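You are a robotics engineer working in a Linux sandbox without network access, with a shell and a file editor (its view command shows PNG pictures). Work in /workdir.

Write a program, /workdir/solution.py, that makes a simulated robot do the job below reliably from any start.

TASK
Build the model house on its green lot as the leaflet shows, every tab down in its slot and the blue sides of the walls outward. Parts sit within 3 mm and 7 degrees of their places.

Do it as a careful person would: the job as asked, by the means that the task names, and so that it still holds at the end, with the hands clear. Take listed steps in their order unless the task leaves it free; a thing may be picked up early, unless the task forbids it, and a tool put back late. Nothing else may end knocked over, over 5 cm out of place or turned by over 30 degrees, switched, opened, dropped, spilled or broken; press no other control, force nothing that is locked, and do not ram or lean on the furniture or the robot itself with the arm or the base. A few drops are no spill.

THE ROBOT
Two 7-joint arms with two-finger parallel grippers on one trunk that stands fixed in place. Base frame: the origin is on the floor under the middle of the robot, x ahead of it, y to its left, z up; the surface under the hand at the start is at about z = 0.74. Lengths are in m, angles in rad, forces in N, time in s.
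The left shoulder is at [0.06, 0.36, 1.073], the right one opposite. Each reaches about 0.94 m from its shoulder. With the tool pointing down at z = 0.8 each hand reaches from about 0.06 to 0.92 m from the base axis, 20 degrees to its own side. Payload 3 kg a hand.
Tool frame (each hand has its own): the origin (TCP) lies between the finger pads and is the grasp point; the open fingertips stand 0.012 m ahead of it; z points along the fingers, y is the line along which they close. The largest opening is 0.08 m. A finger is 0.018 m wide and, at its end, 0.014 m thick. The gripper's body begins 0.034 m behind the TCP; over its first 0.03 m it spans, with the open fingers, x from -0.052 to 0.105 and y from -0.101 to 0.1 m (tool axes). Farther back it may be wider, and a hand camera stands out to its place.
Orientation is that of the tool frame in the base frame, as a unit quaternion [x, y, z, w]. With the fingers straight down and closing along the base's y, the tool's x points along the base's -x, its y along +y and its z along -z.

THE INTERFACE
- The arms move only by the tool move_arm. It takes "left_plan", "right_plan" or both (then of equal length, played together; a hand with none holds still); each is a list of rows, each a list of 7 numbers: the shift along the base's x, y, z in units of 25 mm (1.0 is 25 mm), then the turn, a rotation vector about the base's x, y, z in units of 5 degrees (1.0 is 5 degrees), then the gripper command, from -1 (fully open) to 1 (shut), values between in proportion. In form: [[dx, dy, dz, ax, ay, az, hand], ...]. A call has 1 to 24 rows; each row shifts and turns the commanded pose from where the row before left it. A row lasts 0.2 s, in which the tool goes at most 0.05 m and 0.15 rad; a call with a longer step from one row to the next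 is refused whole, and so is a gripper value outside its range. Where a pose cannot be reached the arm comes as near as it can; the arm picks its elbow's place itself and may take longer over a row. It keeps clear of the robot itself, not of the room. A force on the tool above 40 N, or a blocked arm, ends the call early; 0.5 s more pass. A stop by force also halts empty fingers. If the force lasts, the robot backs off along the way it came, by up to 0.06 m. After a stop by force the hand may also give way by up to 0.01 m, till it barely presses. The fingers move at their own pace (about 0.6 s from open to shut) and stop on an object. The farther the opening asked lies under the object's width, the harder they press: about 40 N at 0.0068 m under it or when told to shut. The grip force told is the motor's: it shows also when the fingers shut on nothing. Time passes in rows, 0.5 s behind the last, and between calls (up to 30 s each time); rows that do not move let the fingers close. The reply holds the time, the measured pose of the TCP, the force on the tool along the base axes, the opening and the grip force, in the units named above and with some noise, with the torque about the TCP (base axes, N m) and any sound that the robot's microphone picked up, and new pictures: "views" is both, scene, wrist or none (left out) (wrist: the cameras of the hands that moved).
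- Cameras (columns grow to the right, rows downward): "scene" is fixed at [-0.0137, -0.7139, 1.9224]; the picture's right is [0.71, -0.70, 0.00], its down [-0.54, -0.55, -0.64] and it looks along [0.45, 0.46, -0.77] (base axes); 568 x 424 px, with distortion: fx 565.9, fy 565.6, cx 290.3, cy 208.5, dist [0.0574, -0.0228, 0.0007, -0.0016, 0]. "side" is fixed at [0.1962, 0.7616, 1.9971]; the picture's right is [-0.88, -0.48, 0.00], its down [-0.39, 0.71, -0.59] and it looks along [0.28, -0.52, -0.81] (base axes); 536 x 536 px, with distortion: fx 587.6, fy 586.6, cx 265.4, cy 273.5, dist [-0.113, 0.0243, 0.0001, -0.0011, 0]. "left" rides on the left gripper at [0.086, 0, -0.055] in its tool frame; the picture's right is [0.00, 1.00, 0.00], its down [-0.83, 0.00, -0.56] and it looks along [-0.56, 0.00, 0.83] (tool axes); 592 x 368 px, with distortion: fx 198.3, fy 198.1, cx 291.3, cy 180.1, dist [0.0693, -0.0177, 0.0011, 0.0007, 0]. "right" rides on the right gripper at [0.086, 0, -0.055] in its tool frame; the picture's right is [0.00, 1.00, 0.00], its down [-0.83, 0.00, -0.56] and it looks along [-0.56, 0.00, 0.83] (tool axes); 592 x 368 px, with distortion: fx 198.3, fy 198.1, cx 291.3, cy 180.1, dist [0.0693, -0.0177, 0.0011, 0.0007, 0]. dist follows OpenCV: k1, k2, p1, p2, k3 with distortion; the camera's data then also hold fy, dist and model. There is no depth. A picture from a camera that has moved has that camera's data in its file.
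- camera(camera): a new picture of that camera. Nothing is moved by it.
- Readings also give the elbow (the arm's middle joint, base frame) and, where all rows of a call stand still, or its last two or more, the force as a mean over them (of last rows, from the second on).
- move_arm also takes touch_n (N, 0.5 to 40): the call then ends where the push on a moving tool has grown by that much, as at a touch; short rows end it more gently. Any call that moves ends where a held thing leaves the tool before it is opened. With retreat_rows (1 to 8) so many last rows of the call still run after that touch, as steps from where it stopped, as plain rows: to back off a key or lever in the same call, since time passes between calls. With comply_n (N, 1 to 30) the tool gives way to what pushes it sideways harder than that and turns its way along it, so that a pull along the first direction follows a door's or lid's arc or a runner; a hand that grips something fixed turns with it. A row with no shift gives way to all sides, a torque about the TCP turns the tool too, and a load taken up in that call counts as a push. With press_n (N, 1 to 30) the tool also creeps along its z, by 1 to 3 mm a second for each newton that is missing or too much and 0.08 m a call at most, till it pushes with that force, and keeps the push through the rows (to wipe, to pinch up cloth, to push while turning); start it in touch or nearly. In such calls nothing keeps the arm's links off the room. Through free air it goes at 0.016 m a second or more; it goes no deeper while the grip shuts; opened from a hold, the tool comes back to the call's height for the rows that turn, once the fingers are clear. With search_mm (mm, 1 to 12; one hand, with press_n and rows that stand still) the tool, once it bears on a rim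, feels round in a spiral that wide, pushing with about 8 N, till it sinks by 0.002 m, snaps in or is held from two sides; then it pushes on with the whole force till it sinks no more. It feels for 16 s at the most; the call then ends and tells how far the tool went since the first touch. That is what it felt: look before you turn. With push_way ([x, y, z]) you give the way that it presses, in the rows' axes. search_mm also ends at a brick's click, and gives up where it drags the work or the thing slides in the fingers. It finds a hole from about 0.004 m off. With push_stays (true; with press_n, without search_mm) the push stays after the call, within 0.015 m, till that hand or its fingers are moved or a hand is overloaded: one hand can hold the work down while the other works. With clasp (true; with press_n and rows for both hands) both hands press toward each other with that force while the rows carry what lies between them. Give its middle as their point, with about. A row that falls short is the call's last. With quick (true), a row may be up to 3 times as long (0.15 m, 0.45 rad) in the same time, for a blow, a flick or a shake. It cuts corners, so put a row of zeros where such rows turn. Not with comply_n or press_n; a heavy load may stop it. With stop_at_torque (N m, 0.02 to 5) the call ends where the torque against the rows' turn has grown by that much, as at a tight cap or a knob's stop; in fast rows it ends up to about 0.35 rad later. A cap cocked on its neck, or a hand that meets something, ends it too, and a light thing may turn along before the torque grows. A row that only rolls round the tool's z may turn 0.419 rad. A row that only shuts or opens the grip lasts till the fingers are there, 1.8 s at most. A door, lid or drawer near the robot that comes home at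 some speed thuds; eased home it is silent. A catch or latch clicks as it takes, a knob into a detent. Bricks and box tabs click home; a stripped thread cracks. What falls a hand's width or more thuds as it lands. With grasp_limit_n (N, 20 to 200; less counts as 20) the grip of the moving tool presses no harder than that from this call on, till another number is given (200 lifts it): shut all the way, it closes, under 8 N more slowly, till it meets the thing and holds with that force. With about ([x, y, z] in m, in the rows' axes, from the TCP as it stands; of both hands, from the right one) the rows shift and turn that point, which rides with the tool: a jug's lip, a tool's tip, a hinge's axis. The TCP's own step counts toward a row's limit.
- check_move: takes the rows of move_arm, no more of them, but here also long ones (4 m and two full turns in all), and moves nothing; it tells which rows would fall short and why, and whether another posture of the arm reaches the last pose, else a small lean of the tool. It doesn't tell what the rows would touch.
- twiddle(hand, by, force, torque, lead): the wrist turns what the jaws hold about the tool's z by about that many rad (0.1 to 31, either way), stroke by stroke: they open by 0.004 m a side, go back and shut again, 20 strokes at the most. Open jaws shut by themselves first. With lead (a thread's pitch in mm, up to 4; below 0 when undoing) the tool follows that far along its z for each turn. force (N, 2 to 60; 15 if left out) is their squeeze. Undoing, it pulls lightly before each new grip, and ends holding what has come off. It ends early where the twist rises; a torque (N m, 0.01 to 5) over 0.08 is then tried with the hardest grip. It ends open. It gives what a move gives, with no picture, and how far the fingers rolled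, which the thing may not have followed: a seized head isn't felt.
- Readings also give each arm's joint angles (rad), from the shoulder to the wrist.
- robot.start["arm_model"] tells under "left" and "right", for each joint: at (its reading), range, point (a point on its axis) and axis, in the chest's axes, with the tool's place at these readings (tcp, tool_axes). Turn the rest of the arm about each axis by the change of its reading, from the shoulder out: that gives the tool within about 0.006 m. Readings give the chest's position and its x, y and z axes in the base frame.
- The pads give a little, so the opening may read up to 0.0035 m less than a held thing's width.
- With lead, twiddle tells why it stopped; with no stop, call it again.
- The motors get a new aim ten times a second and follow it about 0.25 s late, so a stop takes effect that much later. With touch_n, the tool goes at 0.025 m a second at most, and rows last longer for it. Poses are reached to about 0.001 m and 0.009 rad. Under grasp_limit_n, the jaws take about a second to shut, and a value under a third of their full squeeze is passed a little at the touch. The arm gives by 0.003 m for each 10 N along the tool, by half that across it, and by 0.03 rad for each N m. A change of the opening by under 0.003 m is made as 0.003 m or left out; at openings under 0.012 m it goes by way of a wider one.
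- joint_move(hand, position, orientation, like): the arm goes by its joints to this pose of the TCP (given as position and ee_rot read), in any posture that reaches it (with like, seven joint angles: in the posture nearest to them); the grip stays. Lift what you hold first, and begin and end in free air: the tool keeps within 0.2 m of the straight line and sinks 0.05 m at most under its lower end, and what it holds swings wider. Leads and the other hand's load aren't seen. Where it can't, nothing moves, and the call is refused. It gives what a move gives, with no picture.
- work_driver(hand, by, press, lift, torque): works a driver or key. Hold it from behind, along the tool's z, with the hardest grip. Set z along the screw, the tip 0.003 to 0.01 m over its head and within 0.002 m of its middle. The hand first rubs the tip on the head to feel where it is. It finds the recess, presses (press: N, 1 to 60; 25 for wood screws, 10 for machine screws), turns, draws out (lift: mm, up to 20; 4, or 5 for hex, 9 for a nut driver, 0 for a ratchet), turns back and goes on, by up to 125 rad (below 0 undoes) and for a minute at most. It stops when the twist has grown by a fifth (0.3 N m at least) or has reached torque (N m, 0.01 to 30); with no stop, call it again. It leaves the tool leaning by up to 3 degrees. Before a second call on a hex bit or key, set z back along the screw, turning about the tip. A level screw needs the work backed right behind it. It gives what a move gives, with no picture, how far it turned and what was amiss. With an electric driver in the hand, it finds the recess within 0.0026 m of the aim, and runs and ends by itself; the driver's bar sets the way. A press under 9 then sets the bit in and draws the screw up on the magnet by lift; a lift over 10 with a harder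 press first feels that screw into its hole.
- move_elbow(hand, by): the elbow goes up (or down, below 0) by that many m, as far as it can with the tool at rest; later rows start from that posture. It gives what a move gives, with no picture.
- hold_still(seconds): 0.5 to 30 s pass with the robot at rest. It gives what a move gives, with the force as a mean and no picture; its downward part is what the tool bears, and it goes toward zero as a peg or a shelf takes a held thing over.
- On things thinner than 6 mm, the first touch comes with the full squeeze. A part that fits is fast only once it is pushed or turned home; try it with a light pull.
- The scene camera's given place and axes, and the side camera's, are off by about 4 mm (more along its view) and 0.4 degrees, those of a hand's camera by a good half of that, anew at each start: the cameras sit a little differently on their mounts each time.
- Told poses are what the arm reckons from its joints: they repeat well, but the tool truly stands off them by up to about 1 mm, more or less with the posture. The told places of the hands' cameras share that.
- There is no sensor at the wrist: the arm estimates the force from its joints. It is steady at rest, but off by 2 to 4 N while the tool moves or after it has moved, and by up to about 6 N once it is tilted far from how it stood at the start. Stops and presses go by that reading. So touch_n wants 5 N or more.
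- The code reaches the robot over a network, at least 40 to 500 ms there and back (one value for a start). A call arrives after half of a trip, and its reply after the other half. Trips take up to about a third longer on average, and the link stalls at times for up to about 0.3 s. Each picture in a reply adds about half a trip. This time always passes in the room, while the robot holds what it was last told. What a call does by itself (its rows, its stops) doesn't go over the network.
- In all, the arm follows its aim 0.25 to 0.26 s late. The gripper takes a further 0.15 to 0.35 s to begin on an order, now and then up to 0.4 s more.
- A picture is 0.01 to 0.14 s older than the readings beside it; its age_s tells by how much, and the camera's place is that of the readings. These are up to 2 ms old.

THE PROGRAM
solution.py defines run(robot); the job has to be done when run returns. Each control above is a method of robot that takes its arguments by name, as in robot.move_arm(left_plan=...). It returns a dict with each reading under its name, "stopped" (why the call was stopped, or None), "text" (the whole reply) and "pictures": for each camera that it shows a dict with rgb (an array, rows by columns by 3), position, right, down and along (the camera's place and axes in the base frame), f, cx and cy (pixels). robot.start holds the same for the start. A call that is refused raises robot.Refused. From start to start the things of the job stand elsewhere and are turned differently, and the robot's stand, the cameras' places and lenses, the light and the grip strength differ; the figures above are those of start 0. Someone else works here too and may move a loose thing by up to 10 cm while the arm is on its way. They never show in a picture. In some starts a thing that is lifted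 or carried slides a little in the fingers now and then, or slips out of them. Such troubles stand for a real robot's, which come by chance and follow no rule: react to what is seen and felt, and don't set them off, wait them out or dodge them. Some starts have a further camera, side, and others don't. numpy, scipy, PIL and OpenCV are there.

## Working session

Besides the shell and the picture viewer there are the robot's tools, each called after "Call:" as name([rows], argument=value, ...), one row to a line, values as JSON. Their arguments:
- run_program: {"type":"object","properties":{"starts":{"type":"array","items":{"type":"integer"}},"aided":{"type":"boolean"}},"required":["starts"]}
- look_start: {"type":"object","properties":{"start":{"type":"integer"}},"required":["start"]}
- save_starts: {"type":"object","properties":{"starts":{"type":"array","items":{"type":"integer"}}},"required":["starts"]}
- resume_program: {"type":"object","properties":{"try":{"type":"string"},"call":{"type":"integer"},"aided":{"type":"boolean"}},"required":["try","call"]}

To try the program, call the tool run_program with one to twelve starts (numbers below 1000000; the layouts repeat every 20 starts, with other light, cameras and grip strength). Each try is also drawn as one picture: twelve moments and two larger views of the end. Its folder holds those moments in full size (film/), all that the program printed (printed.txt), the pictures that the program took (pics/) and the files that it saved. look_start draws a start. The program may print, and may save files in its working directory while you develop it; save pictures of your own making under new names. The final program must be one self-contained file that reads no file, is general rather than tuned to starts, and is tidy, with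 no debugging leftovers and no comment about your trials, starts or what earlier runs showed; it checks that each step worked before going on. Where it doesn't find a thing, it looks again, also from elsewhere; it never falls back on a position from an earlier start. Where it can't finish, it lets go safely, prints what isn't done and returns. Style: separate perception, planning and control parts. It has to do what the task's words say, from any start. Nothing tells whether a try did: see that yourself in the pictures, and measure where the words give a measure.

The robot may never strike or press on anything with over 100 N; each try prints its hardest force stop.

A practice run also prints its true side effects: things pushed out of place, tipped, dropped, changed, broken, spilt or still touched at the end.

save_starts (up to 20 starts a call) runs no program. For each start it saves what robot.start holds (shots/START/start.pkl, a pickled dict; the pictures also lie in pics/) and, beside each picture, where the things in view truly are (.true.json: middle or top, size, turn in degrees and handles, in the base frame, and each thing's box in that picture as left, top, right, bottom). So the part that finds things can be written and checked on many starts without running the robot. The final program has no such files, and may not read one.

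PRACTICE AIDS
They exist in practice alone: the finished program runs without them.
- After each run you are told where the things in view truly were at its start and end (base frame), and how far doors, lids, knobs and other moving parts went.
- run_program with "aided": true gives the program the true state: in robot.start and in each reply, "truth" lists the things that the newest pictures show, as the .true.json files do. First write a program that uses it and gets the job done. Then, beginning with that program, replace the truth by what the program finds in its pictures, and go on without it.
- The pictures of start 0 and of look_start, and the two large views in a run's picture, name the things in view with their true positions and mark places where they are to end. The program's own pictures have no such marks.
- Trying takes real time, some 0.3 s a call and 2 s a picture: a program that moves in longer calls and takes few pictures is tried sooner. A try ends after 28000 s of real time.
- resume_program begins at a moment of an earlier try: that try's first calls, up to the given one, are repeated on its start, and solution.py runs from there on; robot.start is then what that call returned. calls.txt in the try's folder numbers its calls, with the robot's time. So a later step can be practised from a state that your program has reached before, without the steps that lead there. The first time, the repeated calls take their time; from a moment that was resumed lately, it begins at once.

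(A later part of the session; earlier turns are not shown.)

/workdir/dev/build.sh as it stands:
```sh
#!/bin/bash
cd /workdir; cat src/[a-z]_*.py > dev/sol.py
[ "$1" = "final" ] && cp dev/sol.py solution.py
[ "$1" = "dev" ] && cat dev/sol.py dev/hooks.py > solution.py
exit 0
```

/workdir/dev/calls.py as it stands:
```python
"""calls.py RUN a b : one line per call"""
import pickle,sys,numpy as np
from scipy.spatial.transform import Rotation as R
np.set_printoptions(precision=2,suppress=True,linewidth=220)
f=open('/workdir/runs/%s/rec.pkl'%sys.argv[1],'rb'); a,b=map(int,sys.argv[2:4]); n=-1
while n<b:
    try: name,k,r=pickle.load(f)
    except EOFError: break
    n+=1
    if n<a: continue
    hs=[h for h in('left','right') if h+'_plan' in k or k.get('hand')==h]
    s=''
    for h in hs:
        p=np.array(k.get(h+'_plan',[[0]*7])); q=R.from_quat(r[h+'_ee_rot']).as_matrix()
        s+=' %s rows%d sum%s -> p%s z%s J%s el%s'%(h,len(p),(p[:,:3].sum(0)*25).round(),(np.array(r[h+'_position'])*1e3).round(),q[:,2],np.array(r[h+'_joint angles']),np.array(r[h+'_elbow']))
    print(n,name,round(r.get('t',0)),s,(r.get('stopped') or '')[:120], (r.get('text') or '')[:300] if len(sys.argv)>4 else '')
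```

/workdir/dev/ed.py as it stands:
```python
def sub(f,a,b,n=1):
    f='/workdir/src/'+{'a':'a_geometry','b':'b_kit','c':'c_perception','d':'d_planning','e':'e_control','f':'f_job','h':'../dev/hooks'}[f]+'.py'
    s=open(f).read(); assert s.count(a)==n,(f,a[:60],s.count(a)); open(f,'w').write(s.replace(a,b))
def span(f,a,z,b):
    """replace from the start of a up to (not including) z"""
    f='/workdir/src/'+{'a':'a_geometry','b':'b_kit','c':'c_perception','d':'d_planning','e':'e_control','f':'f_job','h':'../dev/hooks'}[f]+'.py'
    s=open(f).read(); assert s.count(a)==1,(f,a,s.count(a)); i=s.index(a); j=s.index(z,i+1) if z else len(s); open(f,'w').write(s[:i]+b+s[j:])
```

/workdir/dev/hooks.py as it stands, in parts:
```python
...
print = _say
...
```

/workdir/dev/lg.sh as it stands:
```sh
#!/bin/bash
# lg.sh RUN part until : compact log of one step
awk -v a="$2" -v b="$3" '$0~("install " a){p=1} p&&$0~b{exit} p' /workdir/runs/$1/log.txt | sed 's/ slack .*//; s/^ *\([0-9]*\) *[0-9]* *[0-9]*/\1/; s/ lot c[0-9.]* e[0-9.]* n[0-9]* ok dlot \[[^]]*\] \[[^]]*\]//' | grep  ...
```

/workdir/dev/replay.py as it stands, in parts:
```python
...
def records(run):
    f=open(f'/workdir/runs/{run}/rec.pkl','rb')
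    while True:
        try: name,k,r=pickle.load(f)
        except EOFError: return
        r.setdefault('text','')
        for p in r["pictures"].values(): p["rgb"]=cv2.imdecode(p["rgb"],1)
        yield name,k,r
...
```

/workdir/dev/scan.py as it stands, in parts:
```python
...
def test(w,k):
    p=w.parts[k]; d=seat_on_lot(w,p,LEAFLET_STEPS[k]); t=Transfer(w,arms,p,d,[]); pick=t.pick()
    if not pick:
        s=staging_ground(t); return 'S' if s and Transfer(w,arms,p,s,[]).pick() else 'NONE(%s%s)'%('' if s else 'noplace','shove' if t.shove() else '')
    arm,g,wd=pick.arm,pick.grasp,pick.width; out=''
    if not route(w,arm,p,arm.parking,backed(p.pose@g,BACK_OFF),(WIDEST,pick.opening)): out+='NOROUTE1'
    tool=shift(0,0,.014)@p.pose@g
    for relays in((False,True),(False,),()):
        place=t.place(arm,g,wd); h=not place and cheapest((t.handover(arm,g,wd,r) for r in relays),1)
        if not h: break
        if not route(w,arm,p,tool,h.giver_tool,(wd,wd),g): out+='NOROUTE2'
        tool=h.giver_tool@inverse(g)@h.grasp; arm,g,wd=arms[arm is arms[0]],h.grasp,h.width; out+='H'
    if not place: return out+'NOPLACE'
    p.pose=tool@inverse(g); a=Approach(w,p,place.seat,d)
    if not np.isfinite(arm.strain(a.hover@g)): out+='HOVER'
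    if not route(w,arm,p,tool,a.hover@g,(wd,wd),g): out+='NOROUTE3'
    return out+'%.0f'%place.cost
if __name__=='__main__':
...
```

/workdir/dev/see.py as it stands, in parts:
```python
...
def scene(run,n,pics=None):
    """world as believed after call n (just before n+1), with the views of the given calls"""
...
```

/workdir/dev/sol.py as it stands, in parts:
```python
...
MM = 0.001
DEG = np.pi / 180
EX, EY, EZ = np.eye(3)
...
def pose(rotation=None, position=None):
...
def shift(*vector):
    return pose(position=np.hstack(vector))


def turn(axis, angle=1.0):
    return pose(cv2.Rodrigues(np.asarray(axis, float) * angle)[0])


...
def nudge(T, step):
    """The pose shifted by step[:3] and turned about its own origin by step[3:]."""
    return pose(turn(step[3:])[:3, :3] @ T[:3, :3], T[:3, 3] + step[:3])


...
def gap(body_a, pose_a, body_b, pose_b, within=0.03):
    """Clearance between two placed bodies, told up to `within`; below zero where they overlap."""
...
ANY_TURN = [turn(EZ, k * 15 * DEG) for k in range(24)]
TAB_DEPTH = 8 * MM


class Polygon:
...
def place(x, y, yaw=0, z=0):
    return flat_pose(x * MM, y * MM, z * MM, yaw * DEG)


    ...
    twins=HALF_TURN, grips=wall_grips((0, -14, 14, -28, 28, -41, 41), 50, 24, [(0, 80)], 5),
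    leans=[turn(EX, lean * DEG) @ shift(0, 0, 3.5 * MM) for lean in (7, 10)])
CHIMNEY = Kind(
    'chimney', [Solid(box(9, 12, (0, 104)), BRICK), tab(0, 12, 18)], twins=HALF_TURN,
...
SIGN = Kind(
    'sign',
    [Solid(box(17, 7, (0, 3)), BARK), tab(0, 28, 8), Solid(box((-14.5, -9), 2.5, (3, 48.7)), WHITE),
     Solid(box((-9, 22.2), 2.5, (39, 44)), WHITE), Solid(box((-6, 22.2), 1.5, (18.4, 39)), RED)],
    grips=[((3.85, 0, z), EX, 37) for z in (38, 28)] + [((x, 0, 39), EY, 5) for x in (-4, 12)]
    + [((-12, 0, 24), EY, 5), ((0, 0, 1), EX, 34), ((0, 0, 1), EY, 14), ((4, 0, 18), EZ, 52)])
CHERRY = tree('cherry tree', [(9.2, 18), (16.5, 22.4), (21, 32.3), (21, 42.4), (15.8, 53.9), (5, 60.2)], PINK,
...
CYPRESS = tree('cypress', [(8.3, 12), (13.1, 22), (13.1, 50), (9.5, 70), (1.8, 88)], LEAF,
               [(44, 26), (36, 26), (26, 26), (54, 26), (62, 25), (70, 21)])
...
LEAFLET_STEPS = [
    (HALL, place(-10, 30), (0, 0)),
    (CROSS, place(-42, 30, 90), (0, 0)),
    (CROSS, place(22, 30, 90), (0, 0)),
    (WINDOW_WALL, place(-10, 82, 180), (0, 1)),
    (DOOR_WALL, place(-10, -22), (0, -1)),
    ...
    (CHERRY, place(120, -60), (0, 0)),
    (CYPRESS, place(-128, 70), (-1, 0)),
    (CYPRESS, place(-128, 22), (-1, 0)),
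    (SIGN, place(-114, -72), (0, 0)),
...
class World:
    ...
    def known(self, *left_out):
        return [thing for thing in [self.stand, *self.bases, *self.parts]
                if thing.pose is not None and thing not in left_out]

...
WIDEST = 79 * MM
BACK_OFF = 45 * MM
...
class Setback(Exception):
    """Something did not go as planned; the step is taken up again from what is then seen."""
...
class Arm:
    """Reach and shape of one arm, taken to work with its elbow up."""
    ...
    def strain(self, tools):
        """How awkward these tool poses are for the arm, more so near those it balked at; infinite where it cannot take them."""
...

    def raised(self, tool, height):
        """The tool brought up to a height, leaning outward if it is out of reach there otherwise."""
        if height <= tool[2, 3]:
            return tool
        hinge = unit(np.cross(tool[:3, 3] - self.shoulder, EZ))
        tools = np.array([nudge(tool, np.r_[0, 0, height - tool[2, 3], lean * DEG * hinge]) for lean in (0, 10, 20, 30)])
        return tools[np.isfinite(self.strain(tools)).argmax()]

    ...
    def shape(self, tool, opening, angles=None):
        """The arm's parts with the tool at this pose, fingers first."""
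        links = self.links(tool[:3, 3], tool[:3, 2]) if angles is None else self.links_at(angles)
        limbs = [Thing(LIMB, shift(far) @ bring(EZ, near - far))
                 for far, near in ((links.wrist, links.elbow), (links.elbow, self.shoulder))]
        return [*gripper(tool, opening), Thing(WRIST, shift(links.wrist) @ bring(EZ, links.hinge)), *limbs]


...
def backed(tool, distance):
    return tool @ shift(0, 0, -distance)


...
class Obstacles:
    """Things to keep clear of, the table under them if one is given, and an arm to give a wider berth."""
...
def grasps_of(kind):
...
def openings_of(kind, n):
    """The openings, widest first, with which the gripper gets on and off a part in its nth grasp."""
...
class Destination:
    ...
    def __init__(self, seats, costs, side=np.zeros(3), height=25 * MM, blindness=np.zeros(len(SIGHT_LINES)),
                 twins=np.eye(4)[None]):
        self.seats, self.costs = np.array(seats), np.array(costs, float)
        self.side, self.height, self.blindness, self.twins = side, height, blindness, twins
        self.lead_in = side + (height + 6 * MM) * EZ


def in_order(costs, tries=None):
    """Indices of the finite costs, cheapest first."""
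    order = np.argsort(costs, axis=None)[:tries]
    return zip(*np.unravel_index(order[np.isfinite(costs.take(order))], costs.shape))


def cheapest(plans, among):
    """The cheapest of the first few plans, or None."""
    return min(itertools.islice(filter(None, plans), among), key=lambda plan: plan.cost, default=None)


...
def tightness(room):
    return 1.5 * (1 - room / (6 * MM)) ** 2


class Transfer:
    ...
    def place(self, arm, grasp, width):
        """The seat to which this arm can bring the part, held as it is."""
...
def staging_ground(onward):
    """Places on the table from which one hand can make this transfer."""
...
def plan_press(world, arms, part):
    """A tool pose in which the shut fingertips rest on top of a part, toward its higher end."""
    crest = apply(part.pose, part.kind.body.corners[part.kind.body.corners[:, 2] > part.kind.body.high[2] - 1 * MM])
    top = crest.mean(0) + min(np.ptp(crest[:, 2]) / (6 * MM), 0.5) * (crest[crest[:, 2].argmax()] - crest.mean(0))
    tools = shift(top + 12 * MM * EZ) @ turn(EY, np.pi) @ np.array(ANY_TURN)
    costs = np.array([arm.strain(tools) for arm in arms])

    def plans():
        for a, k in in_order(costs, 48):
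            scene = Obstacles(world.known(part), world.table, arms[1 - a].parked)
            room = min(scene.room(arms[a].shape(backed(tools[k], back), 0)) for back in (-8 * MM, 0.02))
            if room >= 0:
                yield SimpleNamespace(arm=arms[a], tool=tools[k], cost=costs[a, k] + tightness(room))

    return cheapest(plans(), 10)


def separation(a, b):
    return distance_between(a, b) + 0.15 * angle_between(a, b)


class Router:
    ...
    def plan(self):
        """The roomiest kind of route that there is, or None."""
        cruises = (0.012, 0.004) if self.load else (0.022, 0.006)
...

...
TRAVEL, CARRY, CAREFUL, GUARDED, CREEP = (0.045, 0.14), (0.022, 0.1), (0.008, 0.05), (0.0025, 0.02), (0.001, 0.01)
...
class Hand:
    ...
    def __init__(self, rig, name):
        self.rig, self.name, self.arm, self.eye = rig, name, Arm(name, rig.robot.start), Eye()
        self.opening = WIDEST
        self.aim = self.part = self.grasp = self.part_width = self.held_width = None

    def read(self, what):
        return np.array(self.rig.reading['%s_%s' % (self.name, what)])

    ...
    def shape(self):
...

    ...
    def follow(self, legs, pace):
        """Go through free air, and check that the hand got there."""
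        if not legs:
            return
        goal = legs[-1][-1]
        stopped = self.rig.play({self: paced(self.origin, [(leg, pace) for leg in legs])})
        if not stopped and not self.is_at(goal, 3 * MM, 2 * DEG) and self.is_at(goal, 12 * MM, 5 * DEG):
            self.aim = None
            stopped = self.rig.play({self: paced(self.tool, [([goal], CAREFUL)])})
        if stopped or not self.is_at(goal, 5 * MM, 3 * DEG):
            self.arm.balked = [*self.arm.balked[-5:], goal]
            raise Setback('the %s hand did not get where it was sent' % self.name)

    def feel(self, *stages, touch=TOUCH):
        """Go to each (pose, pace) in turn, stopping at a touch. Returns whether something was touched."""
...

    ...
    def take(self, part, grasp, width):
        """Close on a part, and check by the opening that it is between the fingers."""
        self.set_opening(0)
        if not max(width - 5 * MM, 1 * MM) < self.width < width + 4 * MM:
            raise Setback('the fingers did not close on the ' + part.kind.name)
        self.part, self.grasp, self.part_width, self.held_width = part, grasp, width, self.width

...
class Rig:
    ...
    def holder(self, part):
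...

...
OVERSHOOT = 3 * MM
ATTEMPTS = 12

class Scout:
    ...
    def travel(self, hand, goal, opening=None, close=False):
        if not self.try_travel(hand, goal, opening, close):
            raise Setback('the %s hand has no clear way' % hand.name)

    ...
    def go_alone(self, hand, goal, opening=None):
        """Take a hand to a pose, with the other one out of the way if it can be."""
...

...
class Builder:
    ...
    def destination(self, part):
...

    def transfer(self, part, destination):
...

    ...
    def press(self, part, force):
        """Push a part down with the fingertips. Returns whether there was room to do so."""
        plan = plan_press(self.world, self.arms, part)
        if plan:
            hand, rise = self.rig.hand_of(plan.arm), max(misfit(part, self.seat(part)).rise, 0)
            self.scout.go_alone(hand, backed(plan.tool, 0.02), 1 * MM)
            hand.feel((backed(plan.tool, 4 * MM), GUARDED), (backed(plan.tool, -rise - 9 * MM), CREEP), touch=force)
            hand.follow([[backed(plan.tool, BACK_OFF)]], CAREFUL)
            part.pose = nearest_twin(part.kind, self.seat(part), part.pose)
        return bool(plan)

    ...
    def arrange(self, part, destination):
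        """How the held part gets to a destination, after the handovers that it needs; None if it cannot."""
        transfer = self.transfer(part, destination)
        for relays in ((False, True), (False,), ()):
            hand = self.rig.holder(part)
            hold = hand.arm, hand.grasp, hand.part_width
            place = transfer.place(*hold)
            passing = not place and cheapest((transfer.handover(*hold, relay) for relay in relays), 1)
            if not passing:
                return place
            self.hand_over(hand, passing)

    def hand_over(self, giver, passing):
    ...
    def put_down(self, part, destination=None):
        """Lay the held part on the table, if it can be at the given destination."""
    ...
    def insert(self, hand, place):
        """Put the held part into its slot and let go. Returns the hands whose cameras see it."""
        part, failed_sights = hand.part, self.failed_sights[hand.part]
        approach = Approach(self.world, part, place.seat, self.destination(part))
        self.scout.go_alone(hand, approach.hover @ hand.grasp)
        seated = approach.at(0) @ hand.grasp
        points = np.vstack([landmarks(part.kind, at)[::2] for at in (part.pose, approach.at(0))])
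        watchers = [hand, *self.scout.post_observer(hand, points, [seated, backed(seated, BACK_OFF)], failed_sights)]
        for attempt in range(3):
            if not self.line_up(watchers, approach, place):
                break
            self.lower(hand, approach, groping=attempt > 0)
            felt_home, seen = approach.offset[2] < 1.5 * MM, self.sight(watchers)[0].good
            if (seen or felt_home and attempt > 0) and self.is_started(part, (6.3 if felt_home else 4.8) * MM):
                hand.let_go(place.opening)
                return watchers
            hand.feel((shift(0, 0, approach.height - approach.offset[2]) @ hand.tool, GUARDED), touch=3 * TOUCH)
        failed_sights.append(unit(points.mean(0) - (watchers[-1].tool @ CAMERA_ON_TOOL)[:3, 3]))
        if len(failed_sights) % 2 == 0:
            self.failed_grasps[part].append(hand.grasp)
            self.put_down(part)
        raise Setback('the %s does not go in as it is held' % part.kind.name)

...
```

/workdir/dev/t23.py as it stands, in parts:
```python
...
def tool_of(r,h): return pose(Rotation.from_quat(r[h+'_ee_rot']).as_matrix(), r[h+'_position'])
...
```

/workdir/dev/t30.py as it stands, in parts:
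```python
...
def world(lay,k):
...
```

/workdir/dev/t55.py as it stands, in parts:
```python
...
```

```bash
cd /workdir/dev; python calls.py 014_start16 355 359 | cut -c1-200; cat > t56.py <<'E'
from see import *
run,a,b,k=sys.argv[1],*map(int,sys.argv[2:5])
w,_=scene(run,a); p=w.parts[k]; X=[x for i,x in zip(range(b+1),records(run))]; A={h:Arm(h,X[0][2]) for h in('left','right')}
rd=[x[2] for x in X[:a+1] if x[0]!='camera'][-1]
for name,K,r in X[a+1:]:
    for h in A:
        T=tool_of(rd,h); out=[]
        for row in K.get(h+'_plan',[]):
            T=nudge(T,np.r_[np.array(row[:3])*.025,np.array(row[3:6])*5*DEG]); out.append(round(1e3*min(float(gap(x.kind.body,x.pose,p.kind.body,p.pose,.09)) for x in A[h].shape(T,rd[h+'_gripper_width']))))
        if out: print(name,h,out,r[h+'_force'])
    if name!='camera': rd=r
    print([ (t['centre'],t['tilt']) for t in r.get('truth',[]) if 'cherry' in t['name']], [l for l in r.get('text','').split('\n') if 'hear' in l])
E
python t56.py 014_start16 356 359 10
```

```text
355 move_arm 803  right rows9 sum[42. 42. -0.] -> p[ 630. -564.  898.] z[-0.54  0.14 -0.83] J[-0.55  0.77  0.3   1.36 -0.21  1.63 -3.09] el[ 0.31 -0.48  1.24]  
356 camera 0   
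357 move_arm 806  right rows1 sum[0. 0. 0.] -> p[ 630. -564.  898.] z[-0.54  0.14 -0.83] J[-0.55  0.77  0.3   1.36 -0.21  1.63 -3.09] el[ 0.31 -0.48  1.24]  
358 move_arm 811  right rows22 sum[-56.  14. -67.] -> p[ 574. -551.  832.] z[-0.  0. -1.] J[-0.29  0.4  -0.06  2.22  0.05  0.52 -0.78] el[ 0.25 -0.42  1.33]  
359 camera 0   
move_arm right [90] [0.8, -2.2, 0.4]
[([0.573, -0.55, 0.774], 0)] []
move_arm right [89, 86, 82, 79, 76, 73, 70, 67, 64, 61, 58, 56, 53, 51, 48, 46, 44, 42, 40, 40, 16, 16] [-3.2, -1.8, 1.3]
[([0.526, -0.593, 0.757], 69)] []
[([0.526, -0.593, 0.757], 69)] []
```

```bash
cd /workdir/dev; grep -l "fence is not seen to be\|no room to take the fence\|fence does not" ../runs/01[24]_start*/log.txt; ./lg.sh 014_start4 fence "mend" | head -50;  ./lg.sh 014_start7 fence "mend" | head -50
```

```text
../runs/012_start13/log.txt
../runs/012_start2/log.txt
../runs/012_start8/log.txt
../runs/014_start4/log.txt
../runs/014_start7/log.txt
513 install fence
521   search fence v2 c2.1 e0.59 n3784 ok at [514. 502. 765.] z[ -0.   0. 100.] ERR[ 0.5 -0.6  0.9]
521  pick left tilt0 g[ 0.   0.  28.8] o21
521  pick_up fence
524   confirm True c2.8 e0.83 n1227 ok [-0.4  0.7 -0.1] [-0.1  0.1  0.1] ERR[0.1 0.1 0.8]
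527   take w4.1 F[-0.8 -1.1  3.6]
528  place left tilt7 k3 c2.6
528  insert left
530   post_observer d(tool) [151. 192. 144.]
532   fit_in_hand c2.0 e0.69 n2459 ok in tool [-0.5 -0.2 -0.1] [ 0.  -0.1 -0.1] ERR[-0.3 -0.2  0.3]
532   fit_with_lot part c2.0 e0.67 n2523 ok seat [-0.4  2.3 26.7] [-7.  -0.2  0.2]
536   fit_in_hand c2.2 e0.66 n2225 ok in tool [3.8 0.1 0.8] [-0.   7.2  0. ] ERR[-3.1  0.2  1. ]
536   fit_with_lot part c2.2 e0.69 n2219 ok seat [-4.9  0.6  2.5] [-6.7  7.  -0.2]
539   fit_in_hand c2.1 e0.64 n2534 ok in tool [-1.4 -0.1 -0.2] [-0.  -2.1 -0.1] ERR[-1.6 -0.6  1.3]
539   fit_with_lot part c2.0 e0.64 n2546 ok seat [-2.7  0.9 25.4] [-6.7  2.3  0.1]
542   fit_in_hand c2.0 e0.67 n2527 ok in tool [-0.3  0.1 -0.5] [-0.  -0.2  0.1] ERR[-0.9  0.1  1.6]
542   fit_with_lot part c2.0 e0.66 n2496 ok seat [ 0.7  3.3 26. ] [-7.4 -1.  -0.1]
547   fit_in_hand c2.0 e0.66 n2415 ok in tool [-0.   0.  -0.1] [-0.   0.8  0.1] ERR[-1.3 -0.7  1.5]
547   fit_with_lot part c2.0 e0.66 n2384 ok seat [0.3 0.6 5.7] [-6.8  0.9 -0.4]
550   fit_in_hand c2.0 e0.63 n2512 ok in tool [-1.  -0.1  0.1] [ 0.  -1.8 -0.1] ERR[-1.3 -0.3  1.5]
550   fit_with_lot part c2.0 e0.63 n2461 ok seat [ 0.8  0.7 23.4] [-6.9 -2.5 -0.1]
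553   fit_in_hand c2.0 e0.68 n2380 ok in tool [ 0.1  0.1 -0.1] [-0.1 -0.5  0. ] ERR[-1.8 -0.2  0.4]
553   fit_with_lot part c1.9 e0.69 n2414 ok seat [-0.3  3.3 25.5] [-7.  -1.7  0.3]
558   fit_in_hand c1.7 e0.66 n2248 ok in tool [-0.3 -0.2  0.5] [ 0.  -0.5 -0. ] ERR[-1.6 -0.7  0.7]
558   fit_with_lot part c1.7 e0.68 n2160 ok seat [-0.5  0.6  4.5] [-7.  -0.5 -0.2]
562  fit_with_lot part c1.8 e0.51 n2749 BAD seat [0.6 0.  2.3] [-0.  -0.6 -0.9]
562 SAY setback: the fence is not seen to be seated
562 install fence
565   unwind left 0.08->0.00 [-0.4 -0.7 -0.   2.6 -0.   1.2 -0.4]
569   search fence v2 c0.4 e0.63 n3114 BAD at [588. 126. 774.] z[ -8.  -4. 100.] ERR[ 0.   0.5 -0.5]
574   search fence v3 c1.2 e0.65 n5589 ok at [589. 125. 775.] z[-9. -5. 99.] ERR[0.7 0.3 0.6]
574  fit_with_lot part c1.2 e0.67 n5535 ok seat [-2.4  0.4  3.5] [0.  4.7 0.1]
574  press fence
577   feel left TOUCH left [ 1.1 -0.1 15.2] [-0.1 -0.5 -0. ] F[ 0.3 -0.4  1.7] w0.0
583  fit_with_lot part c1.7 e0.63 n3603 ok seat [-1.3 -0.4  3.3] [-0.7  4.4 -0.9]
583  press fence
586   feel left TOUCH left [ 0.3 -0.7 14.5] [ 0.1 -0.4 -0. ] F[ 0.7 -0.7  3.3] w0.0
592  fit_with_lot part c1.6 e0.65 n3571 ok seat [-1.   0.6  2.8] [-0.3  4.5 -0.7]
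592  pick NONE
592  pick NONE
592 SAY setback: there was no room to take the fence
592 install fence
596   search fence v2 c2.2 e0.70 n2800 ok at [588. 125. 774.] z[ -9.  -1. 100.] ERR[-0.1 -0.3  0.5]
596  fit_with_lot part c2.2 e0.70 n2751 ok seat [ 1.3 -0.5  3.5] [-0.6 -3.7  0.1]
596  press fence
599   feel left TOUCH left [ 1.1 -0.8 15.2] [ 0.2 -0.6  0.1] F[-1.8  0.1  2.2] w0.0
605  fit_with_lot part c2.2 e0.66 n3095 ok seat [0.7 0.1 3.9] [ 0.3 -4.2  0.1]
605  press fence
608   feel left TOUCH left [ 1.5 -0.8 14.8] [-0.1 -0.7 -0.2] F[ 0.2 -0.6  4.4] w0.0
614  fit_with_lot part c2.3 e0.68 n2808 ok seat [-0.2 -0.  -0.6] [ 0.2 -0.2  0.1]
461 install fence
468   search fence v2 c1.6 e0.59 n3053 ok at [692. 539. 763.] z[ -5. -17.  98.] ERR[13.  -3.9 -1. ]
468  pick left tilt10 g[ 0.   0.  28.8] o21
468  pick_up fence
471   confirm False c2.5 e0.56 n1332 BAD [0. 0. 0.] [0. 0. 0.] ERR[13.  -3.9 -1. ]
471 SAY setback: the fence is not seen where it was
471 install fence
476   search fence v2 c2.6 e0.61 n3422 ok at [679. 543. 763.] z[ -0.   0. 100.] ERR[-0.2  0.1 -0.6]
476  pick left tilt0 g[ 0.   0.  28.8] o21
476  pick_up fence
479   confirm True c2.7 e0.82 n1058 ok [-0.4 -0.4 -0.1] [0.1 0.  0.2] ERR[-0.6 -0.3 -0.7]
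482   take w4.2 F[ 0.2 -1.7  0.3]
483  place left tilt7 k2 c2.7
483  insert left
485   post_observer d(tool) [105. 223. 139.]
487   fit_in_hand c1.8 e0.69 n2205 ok in tool [ 0.1 -0.2 -0.5] [-0.  -0.2 -0.2] ERR[-0.3 -0.7 -0.1]
487   fit_with_lot part c1.9 e0.69 n2227 ok seat [ 0.6 -2.6 26.2] [ 7.1 -0.1  0.2]
491   fit_in_hand c2.2 e0.73 n1552 ok in tool [-0.1  0.   2.6] [-0. -0.  0.] ERR[ 0.6 -0.5 -2.2]
491   fit_with_lot part c2.2 e0.73 n1547 ok seat [ 0.6 -0.1 -0.1] [ 7.  -0.5  0.2]
495  fit_with_lot part c1.8 e0.57 n1998 BAD seat [-0.3  0.2 -0.9] [ 0.   0.2 -0.1]
495 SAY setback: the fence is not seen to be seated
495 install fence
502   search fence v2 c1.0 e0.65 n4210 ok at [590. 210. 768.] z[ -0.   0. 100.] ERR[ 0.5 -0.1 -0.9]
502  fit_with_lot part c1.1 e0.66 n4105 ok seat [-0.4 -0.3 -1. ] [-0.5  0.3 -0.5]
```

```bash
cd /workdir/dev; cat > e4.py <<'E'
from ed import *
sub('b',"[((-12, 0, 24), EY, 5), ((0, 0, 1), EX, 34),","[((-12, 0, z), EY, 5) for z in (24, 44.5)]\n    + [((0, 0, 1), EX, 34),")
sub('b',"(CYPRESS, place(-128, 70), (-1, 0))","(CYPRESS, place(-128, 70), (-0.6, 0))")
sub('b',"(CYPRESS, place(-128, 22), (-1, 0))","(CYPRESS, place(-128, 22), (-0.6, 0))")
sub('d','''    def raised(self, tool, height):''','''    def balk(self, goal):
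        self.balked = [*self.balked[-5:], goal]

    def raised(self, tool, height):''')
sub('e',"self.arm.balked = [*self.arm.balked[-5:], goal]","self.arm.balk(goal)")
sub('e',"        self.opening = WIDEST\n","        self.opening, self.tries = WIDEST, 0\n")
sub('e',"self.part, self.grasp, self.part_width, self.held_width = part, grasp, width, self.width","self.part, self.grasp, self.part_width, self.held_width, self.tries = part, grasp, width, self.width, 0")
sub('f','''            raise Setback('the %s hand has no clear way' % hand.name)''','''            hand.arm.balk(goal)
            raise Setback('the %s hand has no clear way' % hand.name)''')
sub('f','''        if not place:
            self.put_down(part, staging_ground(self.transfer(part, self.destination(part))))
            raise Setback('the %s has to be taken anew' % part.kind.name)
        watchers = self.insert(self.rig.holder(part), place)
''','''        hand = self.rig.holder(part)
        hand.tries += 1
        if not place or hand.tries > TRIES_PER_HOLD:
            self.failed_grasps[part] += [hand.grasp] if place else []
            self.put_down(part, staging_ground(self.transfer(part, self.destination(part))))
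            raise Setback('the %s has to be taken anew' % part.kind.name)
        watchers = self.insert(hand, place)
''')
sub('f','''        if len(failed_sights) % 2 == 0:
            self.failed_grasps[part].append(hand.grasp)
            self.put_down(part)
''','')
sub('f','ATTEMPTS = 12','ATTEMPTS = 16\nTRIES_PER_HOLD = 3')
E
python e4.py; ./build.sh; (for s in 21 40 42 47; do python scan.py $s $((s+1)) '[11,12,13]'; done > /tmp/s1.txt 2>&1 & for s in 62 63 78 2 5 16 17 18; do python scan.py $s $((s+1)) '[11,12,13]'; done > /tmp/s2.txt 2>&1; wait); cat /tmp/s1.txt /tmp/s2.txt
```

```text
21 [ 0.72 -0.01] 164 cyp:H1 cyp:H2 sig:NONE(noplaceshove) 8s
40 [0.72 0.  ] 174 cyp:H1 cyp:HH2 sig:NONE(noplace) 16s
42 [ 0.7 -0. ] 169 cyp:NONE(shove) cyp:HH2 sig:NONE(noplace) 18s
47 [0.69 0.  ] 164 cyp:2 cyp:H2 sig:NONE(noplaceshove) 5s
62 [ 0.68 -0.09] 167 cyp:HH2 cyp:H1 sig:NONE(noplaceshove) 15s
63 [ 0.72 -0.06] -180 cyp:HH1 cyp:H2 sig:NONE(noplaceshove) 13s
78 [0.71 0.01] -167 cyp:H2 cyp:H2 sig:0 5s
2 [0.67 0.11] 162 cyp:4 cyp:H2 sig:S 6s
5 [0.68 0.02] 169 cyp:HH1 cyp:H2 sig:S 11s
16 [0.71 0.06] -179 cyp:H1 cyp:H2 sig:S 7s
17 [0.68 0.01] 174 cyp:H1 cyp:H2 sig:S 7s
18 [ 0.65 -0.  ] -89 cyp:H0 cyp:3 sig:HH0 8s
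```

```bash
cd /workdir/dev; python t55.py 21:13 62:13; python - <<'E'
from scan import *
G=grasps_of(SIGN); m=(np.abs(G.poses[:,0,3]+.012)<.006)&(G.poses[:,2,3]>.05); print(m.sum(), [ (G.poses[n][:3,3].round(3).tolist(),G.poses[n][:3,2].round(2).tolist(),openings_of(SIGN,n)) for n in np.flatnonzero(m)[:40:4]])
E
```

```text
21:13 [0.85 0.03 0.76] [1.13 0.11] [0.   0.   0.03]
   -3.3 hand roof left 0 [15.0, 0.0, 49.0] [0.25, -0.07, -0.97] 5 True 0.9
   -3.3 hand roof left 0 [15.0, 0.0, 49.0] [0.25, -0.07, -0.97] 5 True 0.7
   -3.5 hand roof left 0 [16.0, 0.0, 49.0] [0.37, -0.1, -0.92] 5 True 0.5
   -3.5 hand roof left 0 [16.0, 0.0, 49.0] [0.37, -0.1, -0.92] 5 True 0.3
   -3.6 hand roof left 0 [-8.0, 0.0, 54.0] [0.37, -0.1, -0.92] 5 True 1.0
62:13 [ 0.8  -0.04  0.76] [ 1.02 -0.06] [0.   0.   0.03]
   -2.3 hand roof right 0 [-11.0, 0.0, 55.0] [0.13, -0.03, -0.99] 5 True 0.8
   -2.3 hand roof right 0 [-11.0, 0.0, 55.0] [0.13, -0.03, -0.99] 5 True 0.8
   -3.3 hand roof right 0 [15.0, 0.0, 49.0] [0.25, -0.06, -0.97] 5 True 0.2
   -3.3 hand roof right 0 [15.0, 0.0, 49.0] [0.25, -0.06, -0.97] 5 True 0.2
   -3.3 hand roof left 0 [15.0, 0.0, 49.0] [0.25, -0.06, -0.97] 5 True 0.6
44 [([-0.012, 0.0, 0.052], [0.0, 0.0, -1.0], [np.float64(0.021), np.float64(0.014000000000000002)]), ([-0.01, 0.0, 0.052], [-0.26, 0.0, -0.97], [np.float64(0.021), np.float64(0.014000000000000002)]), ([-0.008, 0.0, 0.051], [-0.5, 0.0, -0.87], [np.float64(0.021), np.float64(0.014000000000000002)]), ([-0.006, 0.0, 0.05], [-0.71, 0.0, -0.71], [np.float64(0.021), np.float64(0.014000000000000002)]), ([-0.017, 0.0, 0.051], [0.61, 0.0, -0.79], [np.float64(0.021), np.float64(0.014000000000000002)]), ([-0.015, 0.0, 0.052], [0.38, 0.0, -0.92], [np.float64(0.021), np.float64(0.014000000000000002)]), ([-0.013, 0.0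, 0.052], [0.13, 0.0, -0.99], [np.float64(0.021), np.float64(0.014000000000000002)]), ([-0.011, 0.0, 0.055], [-0.13, 0.0, -0.99], [np.float64(0.021), np.float64(0.014000000000000002)]), ([-0.008, 0.0, 0.054], [-0.38, 0.0, -0.92], [np.float64(0.021), np.float64(0.014000000000000002)]), ([-0.017, 0.0, 0.054], [0.5, 0.0, -0.87], [np.float64(0.021), np.float64(0.014000000000000002)])]
```

```bash
cd /workdir/dev; cat > e5.py <<'E'
from ed import *
sub('b',"((4, 0, 18), EZ, 52)])","((4, 0, 18), EZ, 52)], leans=LEANS)")
sub('b',""", 5),
    leans=[turn(EX, lean * DEG) @ shift(0, 0, 3.5 * MM) for lean in (7, 10)])""",""", 5), leans=LEANS)""")
sub('b',"TAB_DEPTH = 8 * MM\n","TAB_DEPTH = 8 * MM\nLEANS = [turn(EX, lean * DEG) @ shift(0, 0, 3.5 * MM) for lean in (7, 10)]\n")
span('d',"    tools = shift(top + 12 * MM * EZ) @ turn(EY, np.pi)","def separation(",'''    tools = np.array([shift(top) @ spin @ turn(EY, np.pi + lean) @ shift(18 * MM * np.sin(lean), 0, -12 * MM)
                      for lean in np.array([0, -15, 15, -28, 28]) * DEG for spin in ANY_TURN])
    costs = np.array([arm.strain(tools) + arm.strain(shift(0.02 * EZ) @ tools) / 2 + 15 * (1 + tools[:, 2, 2]) for arm in arms])

    def plans():
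        for a, k in in_order(costs):
            scene = Obstacles(world.known(part), world.table, arms[1 - a].parked)
            room = min(scene.room(arms[a].shape(shift(rise * EZ) @ tools[k], 0)) for rise in (-6 * MM, 0.02))
            if room >= 0:
                yield SimpleNamespace(arm=arms[a], tool=tools[k], cost=costs[a, k] + tightness(room))

    return cheapest(plans(), 10)


''')
sub('f','''            self.scout.go_alone(hand, backed(plan.tool, 0.02), 1 * MM)
            hand.feel((backed(plan.tool, 4 * MM), GUARDED), (backed(plan.tool, -rise - 9 * MM), CREEP), touch=force)
            hand.follow([[backed(plan.tool, BACK_OFF)]], CAREFUL)
''','''            above, near, beyond = [shift(0, 0, height) @ plan.tool for height in (0.02, 4 * MM, -rise - 9 * MM)]
            self.scout.go_alone(hand, above, 1 * MM)
            hand.feel((near, GUARDED), (beyond, CREEP), touch=force)
            hand.follow([[above]], CAREFUL)
''')
E
python e5.py; ./build.sh; python - <<'E'
import re
s=open('/workdir/dev/scan.py').read()
s=s.replace("    return out+'%.0f'%place.cost","    p.pose=w.lot.pose@LEAFLET_STEPS[k][1]@shift(0,0,.003)\n    if not plan_press(w,arms,p): out+='NOPRESS'\n    return out+'L'*bool(a.leaning and p.kind is SIGN)+'%.0f'%place.cost")
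open('/workdir/dev/scan.py','w').write(s)
E
(for s in 21 40 42 47 54 9 3 4 7 13 19; do python scan.py $s $((s+1)) '[3,5,7,10,11,12,13,14]'; done > /tmp/s1.txt 2>&1 & for s in 62 63 78 2 5 16 17 18 12 0 1; do python scan.py $s $((s+1)) '[3,5,7,10,11,12,13,14]'; done > /tmp/s2.txt 2>&1; wait); cat /tmp/s1.txt /tmp/s2.txt
```

```text
21 [ 0.72 -0.01] 164 win:0 gab:H2 por:2 che:0 cyp:H1 cyp:H2 sig:S fen:2 15s
40 [0.72 0.  ] 174 win:0 gab:S por:2 che:0 cyp:H1 cyp:HH2 sig:L2 fen:2 22s
42 [ 0.7 -0. ] 169 win:0 gab:H2 por:2 che:0 cyp:NONE(shove) cyp:HH2 sig:HL2 fen:2 23s
47 [0.69 0.  ] 164 win:0 gab:H1 por:2 che:0 cyp:2 cyp:H2 sig:S fen:2 13s
54 [ 0.72 -0.06] 97 win:0 gab:1 por:0 che:0 cyp:2 cyp:HH3 sig:0 fen:NONE(noplaceshove) 23s
9 [ 0.66 -0.01] 176 win:0 gab:0 por:0 che:0 cyp:H1 cyp:H1 sig:L2 fen:2 11s
3 [0.56 0.05] 152 win:0 gab:0 por:1 che:0 cyp:H0 cyp:H2 sig:0 fen:3 14s
4 [0.62 0.04] -176 win:0 gab:0 por:0 che:0 cyp:2 cyp:H1 sig:L2 fen:3 10s
7 [0.62 0.12] -177 win:0 gab:1 por:0 che:0 cyp:H0 cyp:H0 sig:0 fen:3 11s
13 [0.57 0.06] 178 win:0 gab:0 por:0 che:0 cyp:2 cyp:H0 sig:0 fen:3 10s
19 [ 0.62 -0.08] -166 win:1 gab:0 por:0 che:0 cyp:H1 cyp:HH1 sig:1 fen:3 12s
62 [ 0.68 -0.09] 167 win:1 gab:H2 por:0 che:0 cyp:HH2 cyp:H1 sig:HL4 fen:2 18s
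63 [ 0.72 -0.06] -180 win:1 gab:H2 por:0 che:0 cyp:HH1 cyp:H2 sig:L5 fen:2 17s
78 [0.71 0.01] -167 win:1 gab:1 por:0 che:0 cyp:H2 cyp:H2 sig:0 fen:2 10s
2 [0.67 0.11] 162 win:0 gab:0 por:S che:0 cyp:4 cyp:H2 sig:S fen:2 15s
5 [0.68 0.02] 169 win:1 gab:H2 por:1 che:0 cyp:HH1 cyp:H2 sig:S fen:2 21s
16 [0.71 0.06] -179 win:0 gab:1 por:0 che:0 cyp:H1 cyp:H2 sig:S fen:2 12s
17 [0.68 0.01] 174 win:0 gab:H2 por:1 che:0 cyp:H1 cyp:H2 sig:HHL6 fen:2 15s
18 [ 0.65 -0.  ] -89 win:0 gab:0 por:0 che:0 cyp:H0 cyp:3 sig:L3 fen:3 10s
12 [0.71 0.  ] -87 win:HOVER1 gab:0 por:0 che:0 cyp:H0 cyp:H0 sig:0 fen:2 13s
0 [0.57 0.07] 12 win:0 gab:0 por:0 che:0 cyp:H2 cyp:H2 sig:0 fen:2 11s
1 [0.68 0.  ] -81 win:0 gab:0 por:0 che:0 cyp:H0 cyp:3 sig:0 fen:3 10s
```

```bash
cd /workdir/dev; cat > e6.py <<'E'
from ed import *
sub('d',"        self.lead_in = side + (height + 6 * MM) * EZ\n","        self.lead_in = side + height * EZ\n")
E
python e6.py; ./build.sh dev; cat par.sh; time ./par.sh fake.py 16:0.3:5 17:0.3:6 18:0.2:1 12:0:0 | cut -c1-200; grep -h "FAKE hit\|FAKE strain\|FAKE let\|Trace" /tmp/fake16_0.3_5.txt /tmp/fake17_0.3_6.txt /tmp/fake18_0.2_1.txt /tmp/fake12_0_0.txt
```

```text
#!/bin/bash
# par.sh script args... : splits args over 2 procs
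export OMP_NUM_THREADS=1 OPENBLAS_NUM_THREADS=1
s=$1; shift; a=("$@"); n=$(( (${#a[@]}+1)/2 ))
python $s ${a[@]:0:$n} > /tmp/a.txt 2>&1 & python $s ${a[@]:$n} > /tmp/b.txt 2>&1; wait; cat /tmp/a.txt /tmp/b.txt
== 16:0.3:5
setback: the cross wall slipped out of the fingers
setback: the cross wall slipped out of the fingers
setback: the gable slipped out of the fingers
setback: the cypress or the lot has shifted
setback: the sign has to be taken anew
the house is built
calls 589 sim 1127 cpu 139
truly unseated []
== 17:0.3:6
setback: the window wall slipped out of the fingers
setback: the door wall slipped out of the fingers
setback: the cypress slipped out of the fingers
the house is built
calls 591 sim 1104 cpu 271
truly unseated []
== 18:0.2:1
setback: the window wall slipped out of the fingers
setback: the window wall has shifted in the fingers
setback: the gable slipped out of the fingers
setback: the gable slipped out of the fingers
the house is built
calls 570 sim 1066 cpu 124
truly unseated []
== 12:0:0
setback: there was no room to take the roof
the house is built
calls 485 sim 902 cpu 236
truly unseated []
 498   929  249     FAKE strain left 930.0
 551  1033  258   FAKE hit finger sign -2.6
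 206   372  167     FAKE strain left 370.0
 256   466  175    FAKE strain left 470.0
 267   483  177   FAKE strain left 480.0
real	4m33.172s
user	8m17.285s
sys	0m9.483s
```

```bash
cd /workdir/dev; grep -h -B14 -A3 "FAKE hit" /tmp/fake17_0.3_6.txt /tmp/fake16_0.3_5.txt | cut -c1-170;  grep -h -B8 -A6 "cypress or the lot" /tmp/fake16_0.3_5.txt | cut -c1-170 | head -20
```

```text
 537  1007  256   feel right - left [0.  0.1 0.3] [-0. -0. -0.] F[0 0 0] w21.0
 538  1010  256   feel right - left [0.3 0.1 0.3] [ 0.   0.1 -0. ] F[0 0 0] w21.0
 539  1010  256   take w5.2 F[0 0 0]
 542  1018  257  place right tilt39 k2 c5.6
 542  1018  257  insert right
 545  1026  257   post_observer d(tool) [-126.  231.  208.]
 547  1026  258   fit_in_hand c2.3 e0.79 n1197 ok in tool [-0.5  0.  -0.3] [-0. -0. -0.] ERR[-0.2  0.   1.4]
 547  1026  258   fit_with_lot part c2.3 e0.79 n1197 ok lot c2.6 e0.87 n17765 ok dlot [0.  0.1 0.2] [ 0.  -0.  -0.1] seat [ 0.8 -4.6 24.8] [10.1  0.   0.2] slack ['[-0.1 
 547  1026  258   lower right
 548  1030  258    feel right - left [-0.2 -0.   0.3] [ 0. -0. -0.] F[0 0 0] w5.2
 549  1033  258    feel right - left [0.2 0.  0.3] [ 0. -0. -0.] F[0 0 0] w5.2
 551  1033  258   fit_in_hand c2.1 e0.84 n1144 ok in tool [-0.   0.   0.2] [-0.   0.3 -0. ] ERR[-0.4 -0.   1.1]
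 551  1033  258   fit_with_lot part c2.1 e0.84 n1146 ok lot c2.6 e0.88 n19851 ok dlot [-0.3 -0.1  0.4] [ 0. -0.  0.] seat [-0.6 -0.7  2.6] [10.   0.4  0.1] slack ['[-0.2 
 551  1033  258   FAKE seated [1.5 0.4 3.6] [-10.1  -0.    1. ]
 551  1033  258   FAKE hit finger sign -2.6
 555  1036  259  fit_with_lot part c2.5 e0.85 n1463 ok lot c2.8 e0.88 n18845 ok dlot [-0.9  0.2 -0.2] [ 0.  0. -0.] seat [-0.1 -0.2 -0.3] [0.  0.5 0. ] slack ['[-0.4 -0. 
 555  1036  259 install fence
 555  1036  259  locate fence
 443   839   94   feel left - left [-0.1  0.2 -0. ] [ 0.  0. -0.] F[0 0 0] w37.0
 444   841   94   feel left - left [-0.1  0.2  0.2] [ 0. -0. -0.] F[0 0 0] w37.0
 445   842   94   take w21.0 F[0 0 0]
 448   849   97  place left tilt23 k4 c1.2
 448   849   97  insert left
 453   868   98   post_observer d(tool) [ -39. -259.  108.]
 455   868   99   fit_in_hand c2.6 e0.87 n3065 ok in tool [-0.2 -0.3  0.6] [0.2 0.  0. ] ERR[-0.4  0.1  1. ]
 455   868   99   fit_with_lot part c2.6 e0.85 n3077 ok lot c2.4 e0.82 n25977 ok dlot [ 1.9 -1.2  0.5] [ 0.  0. -0.] seat [-4.6  5.2 21.1] [0.2 0.2 0. ] slack ['[-0.3  0.
 455   868   99 SAY setback: the cypress or the lot has shifted
 455   868   99 recover Setback('the cypress or the lot has shifted')
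 455   868   99 install cypress
 455   868   99  place left tilt22 k3 c2.6
 455   868   99  insert left
 458   877   99   post_observer d(tool) [-101. -252.   82.]
 460   877  100   fit_in_hand c2.6 e0.89 n3073 ok in tool [-0.5 -0.1 -0. ] [ 0.1 -0.4 -0. ] ERR[-0.4  0.3  0.7]
 460   877  100   fit_with_lot part c2.6 e0.84 n3095 ok lot c2.4 e0.82 n22197 ok dlot [0.3 0.1 0. ] [-0.  0. -0.] seat [-6.1  5.6 22.1] [-0.1  0.  -0. ] slack ['[-0.3  0.
```

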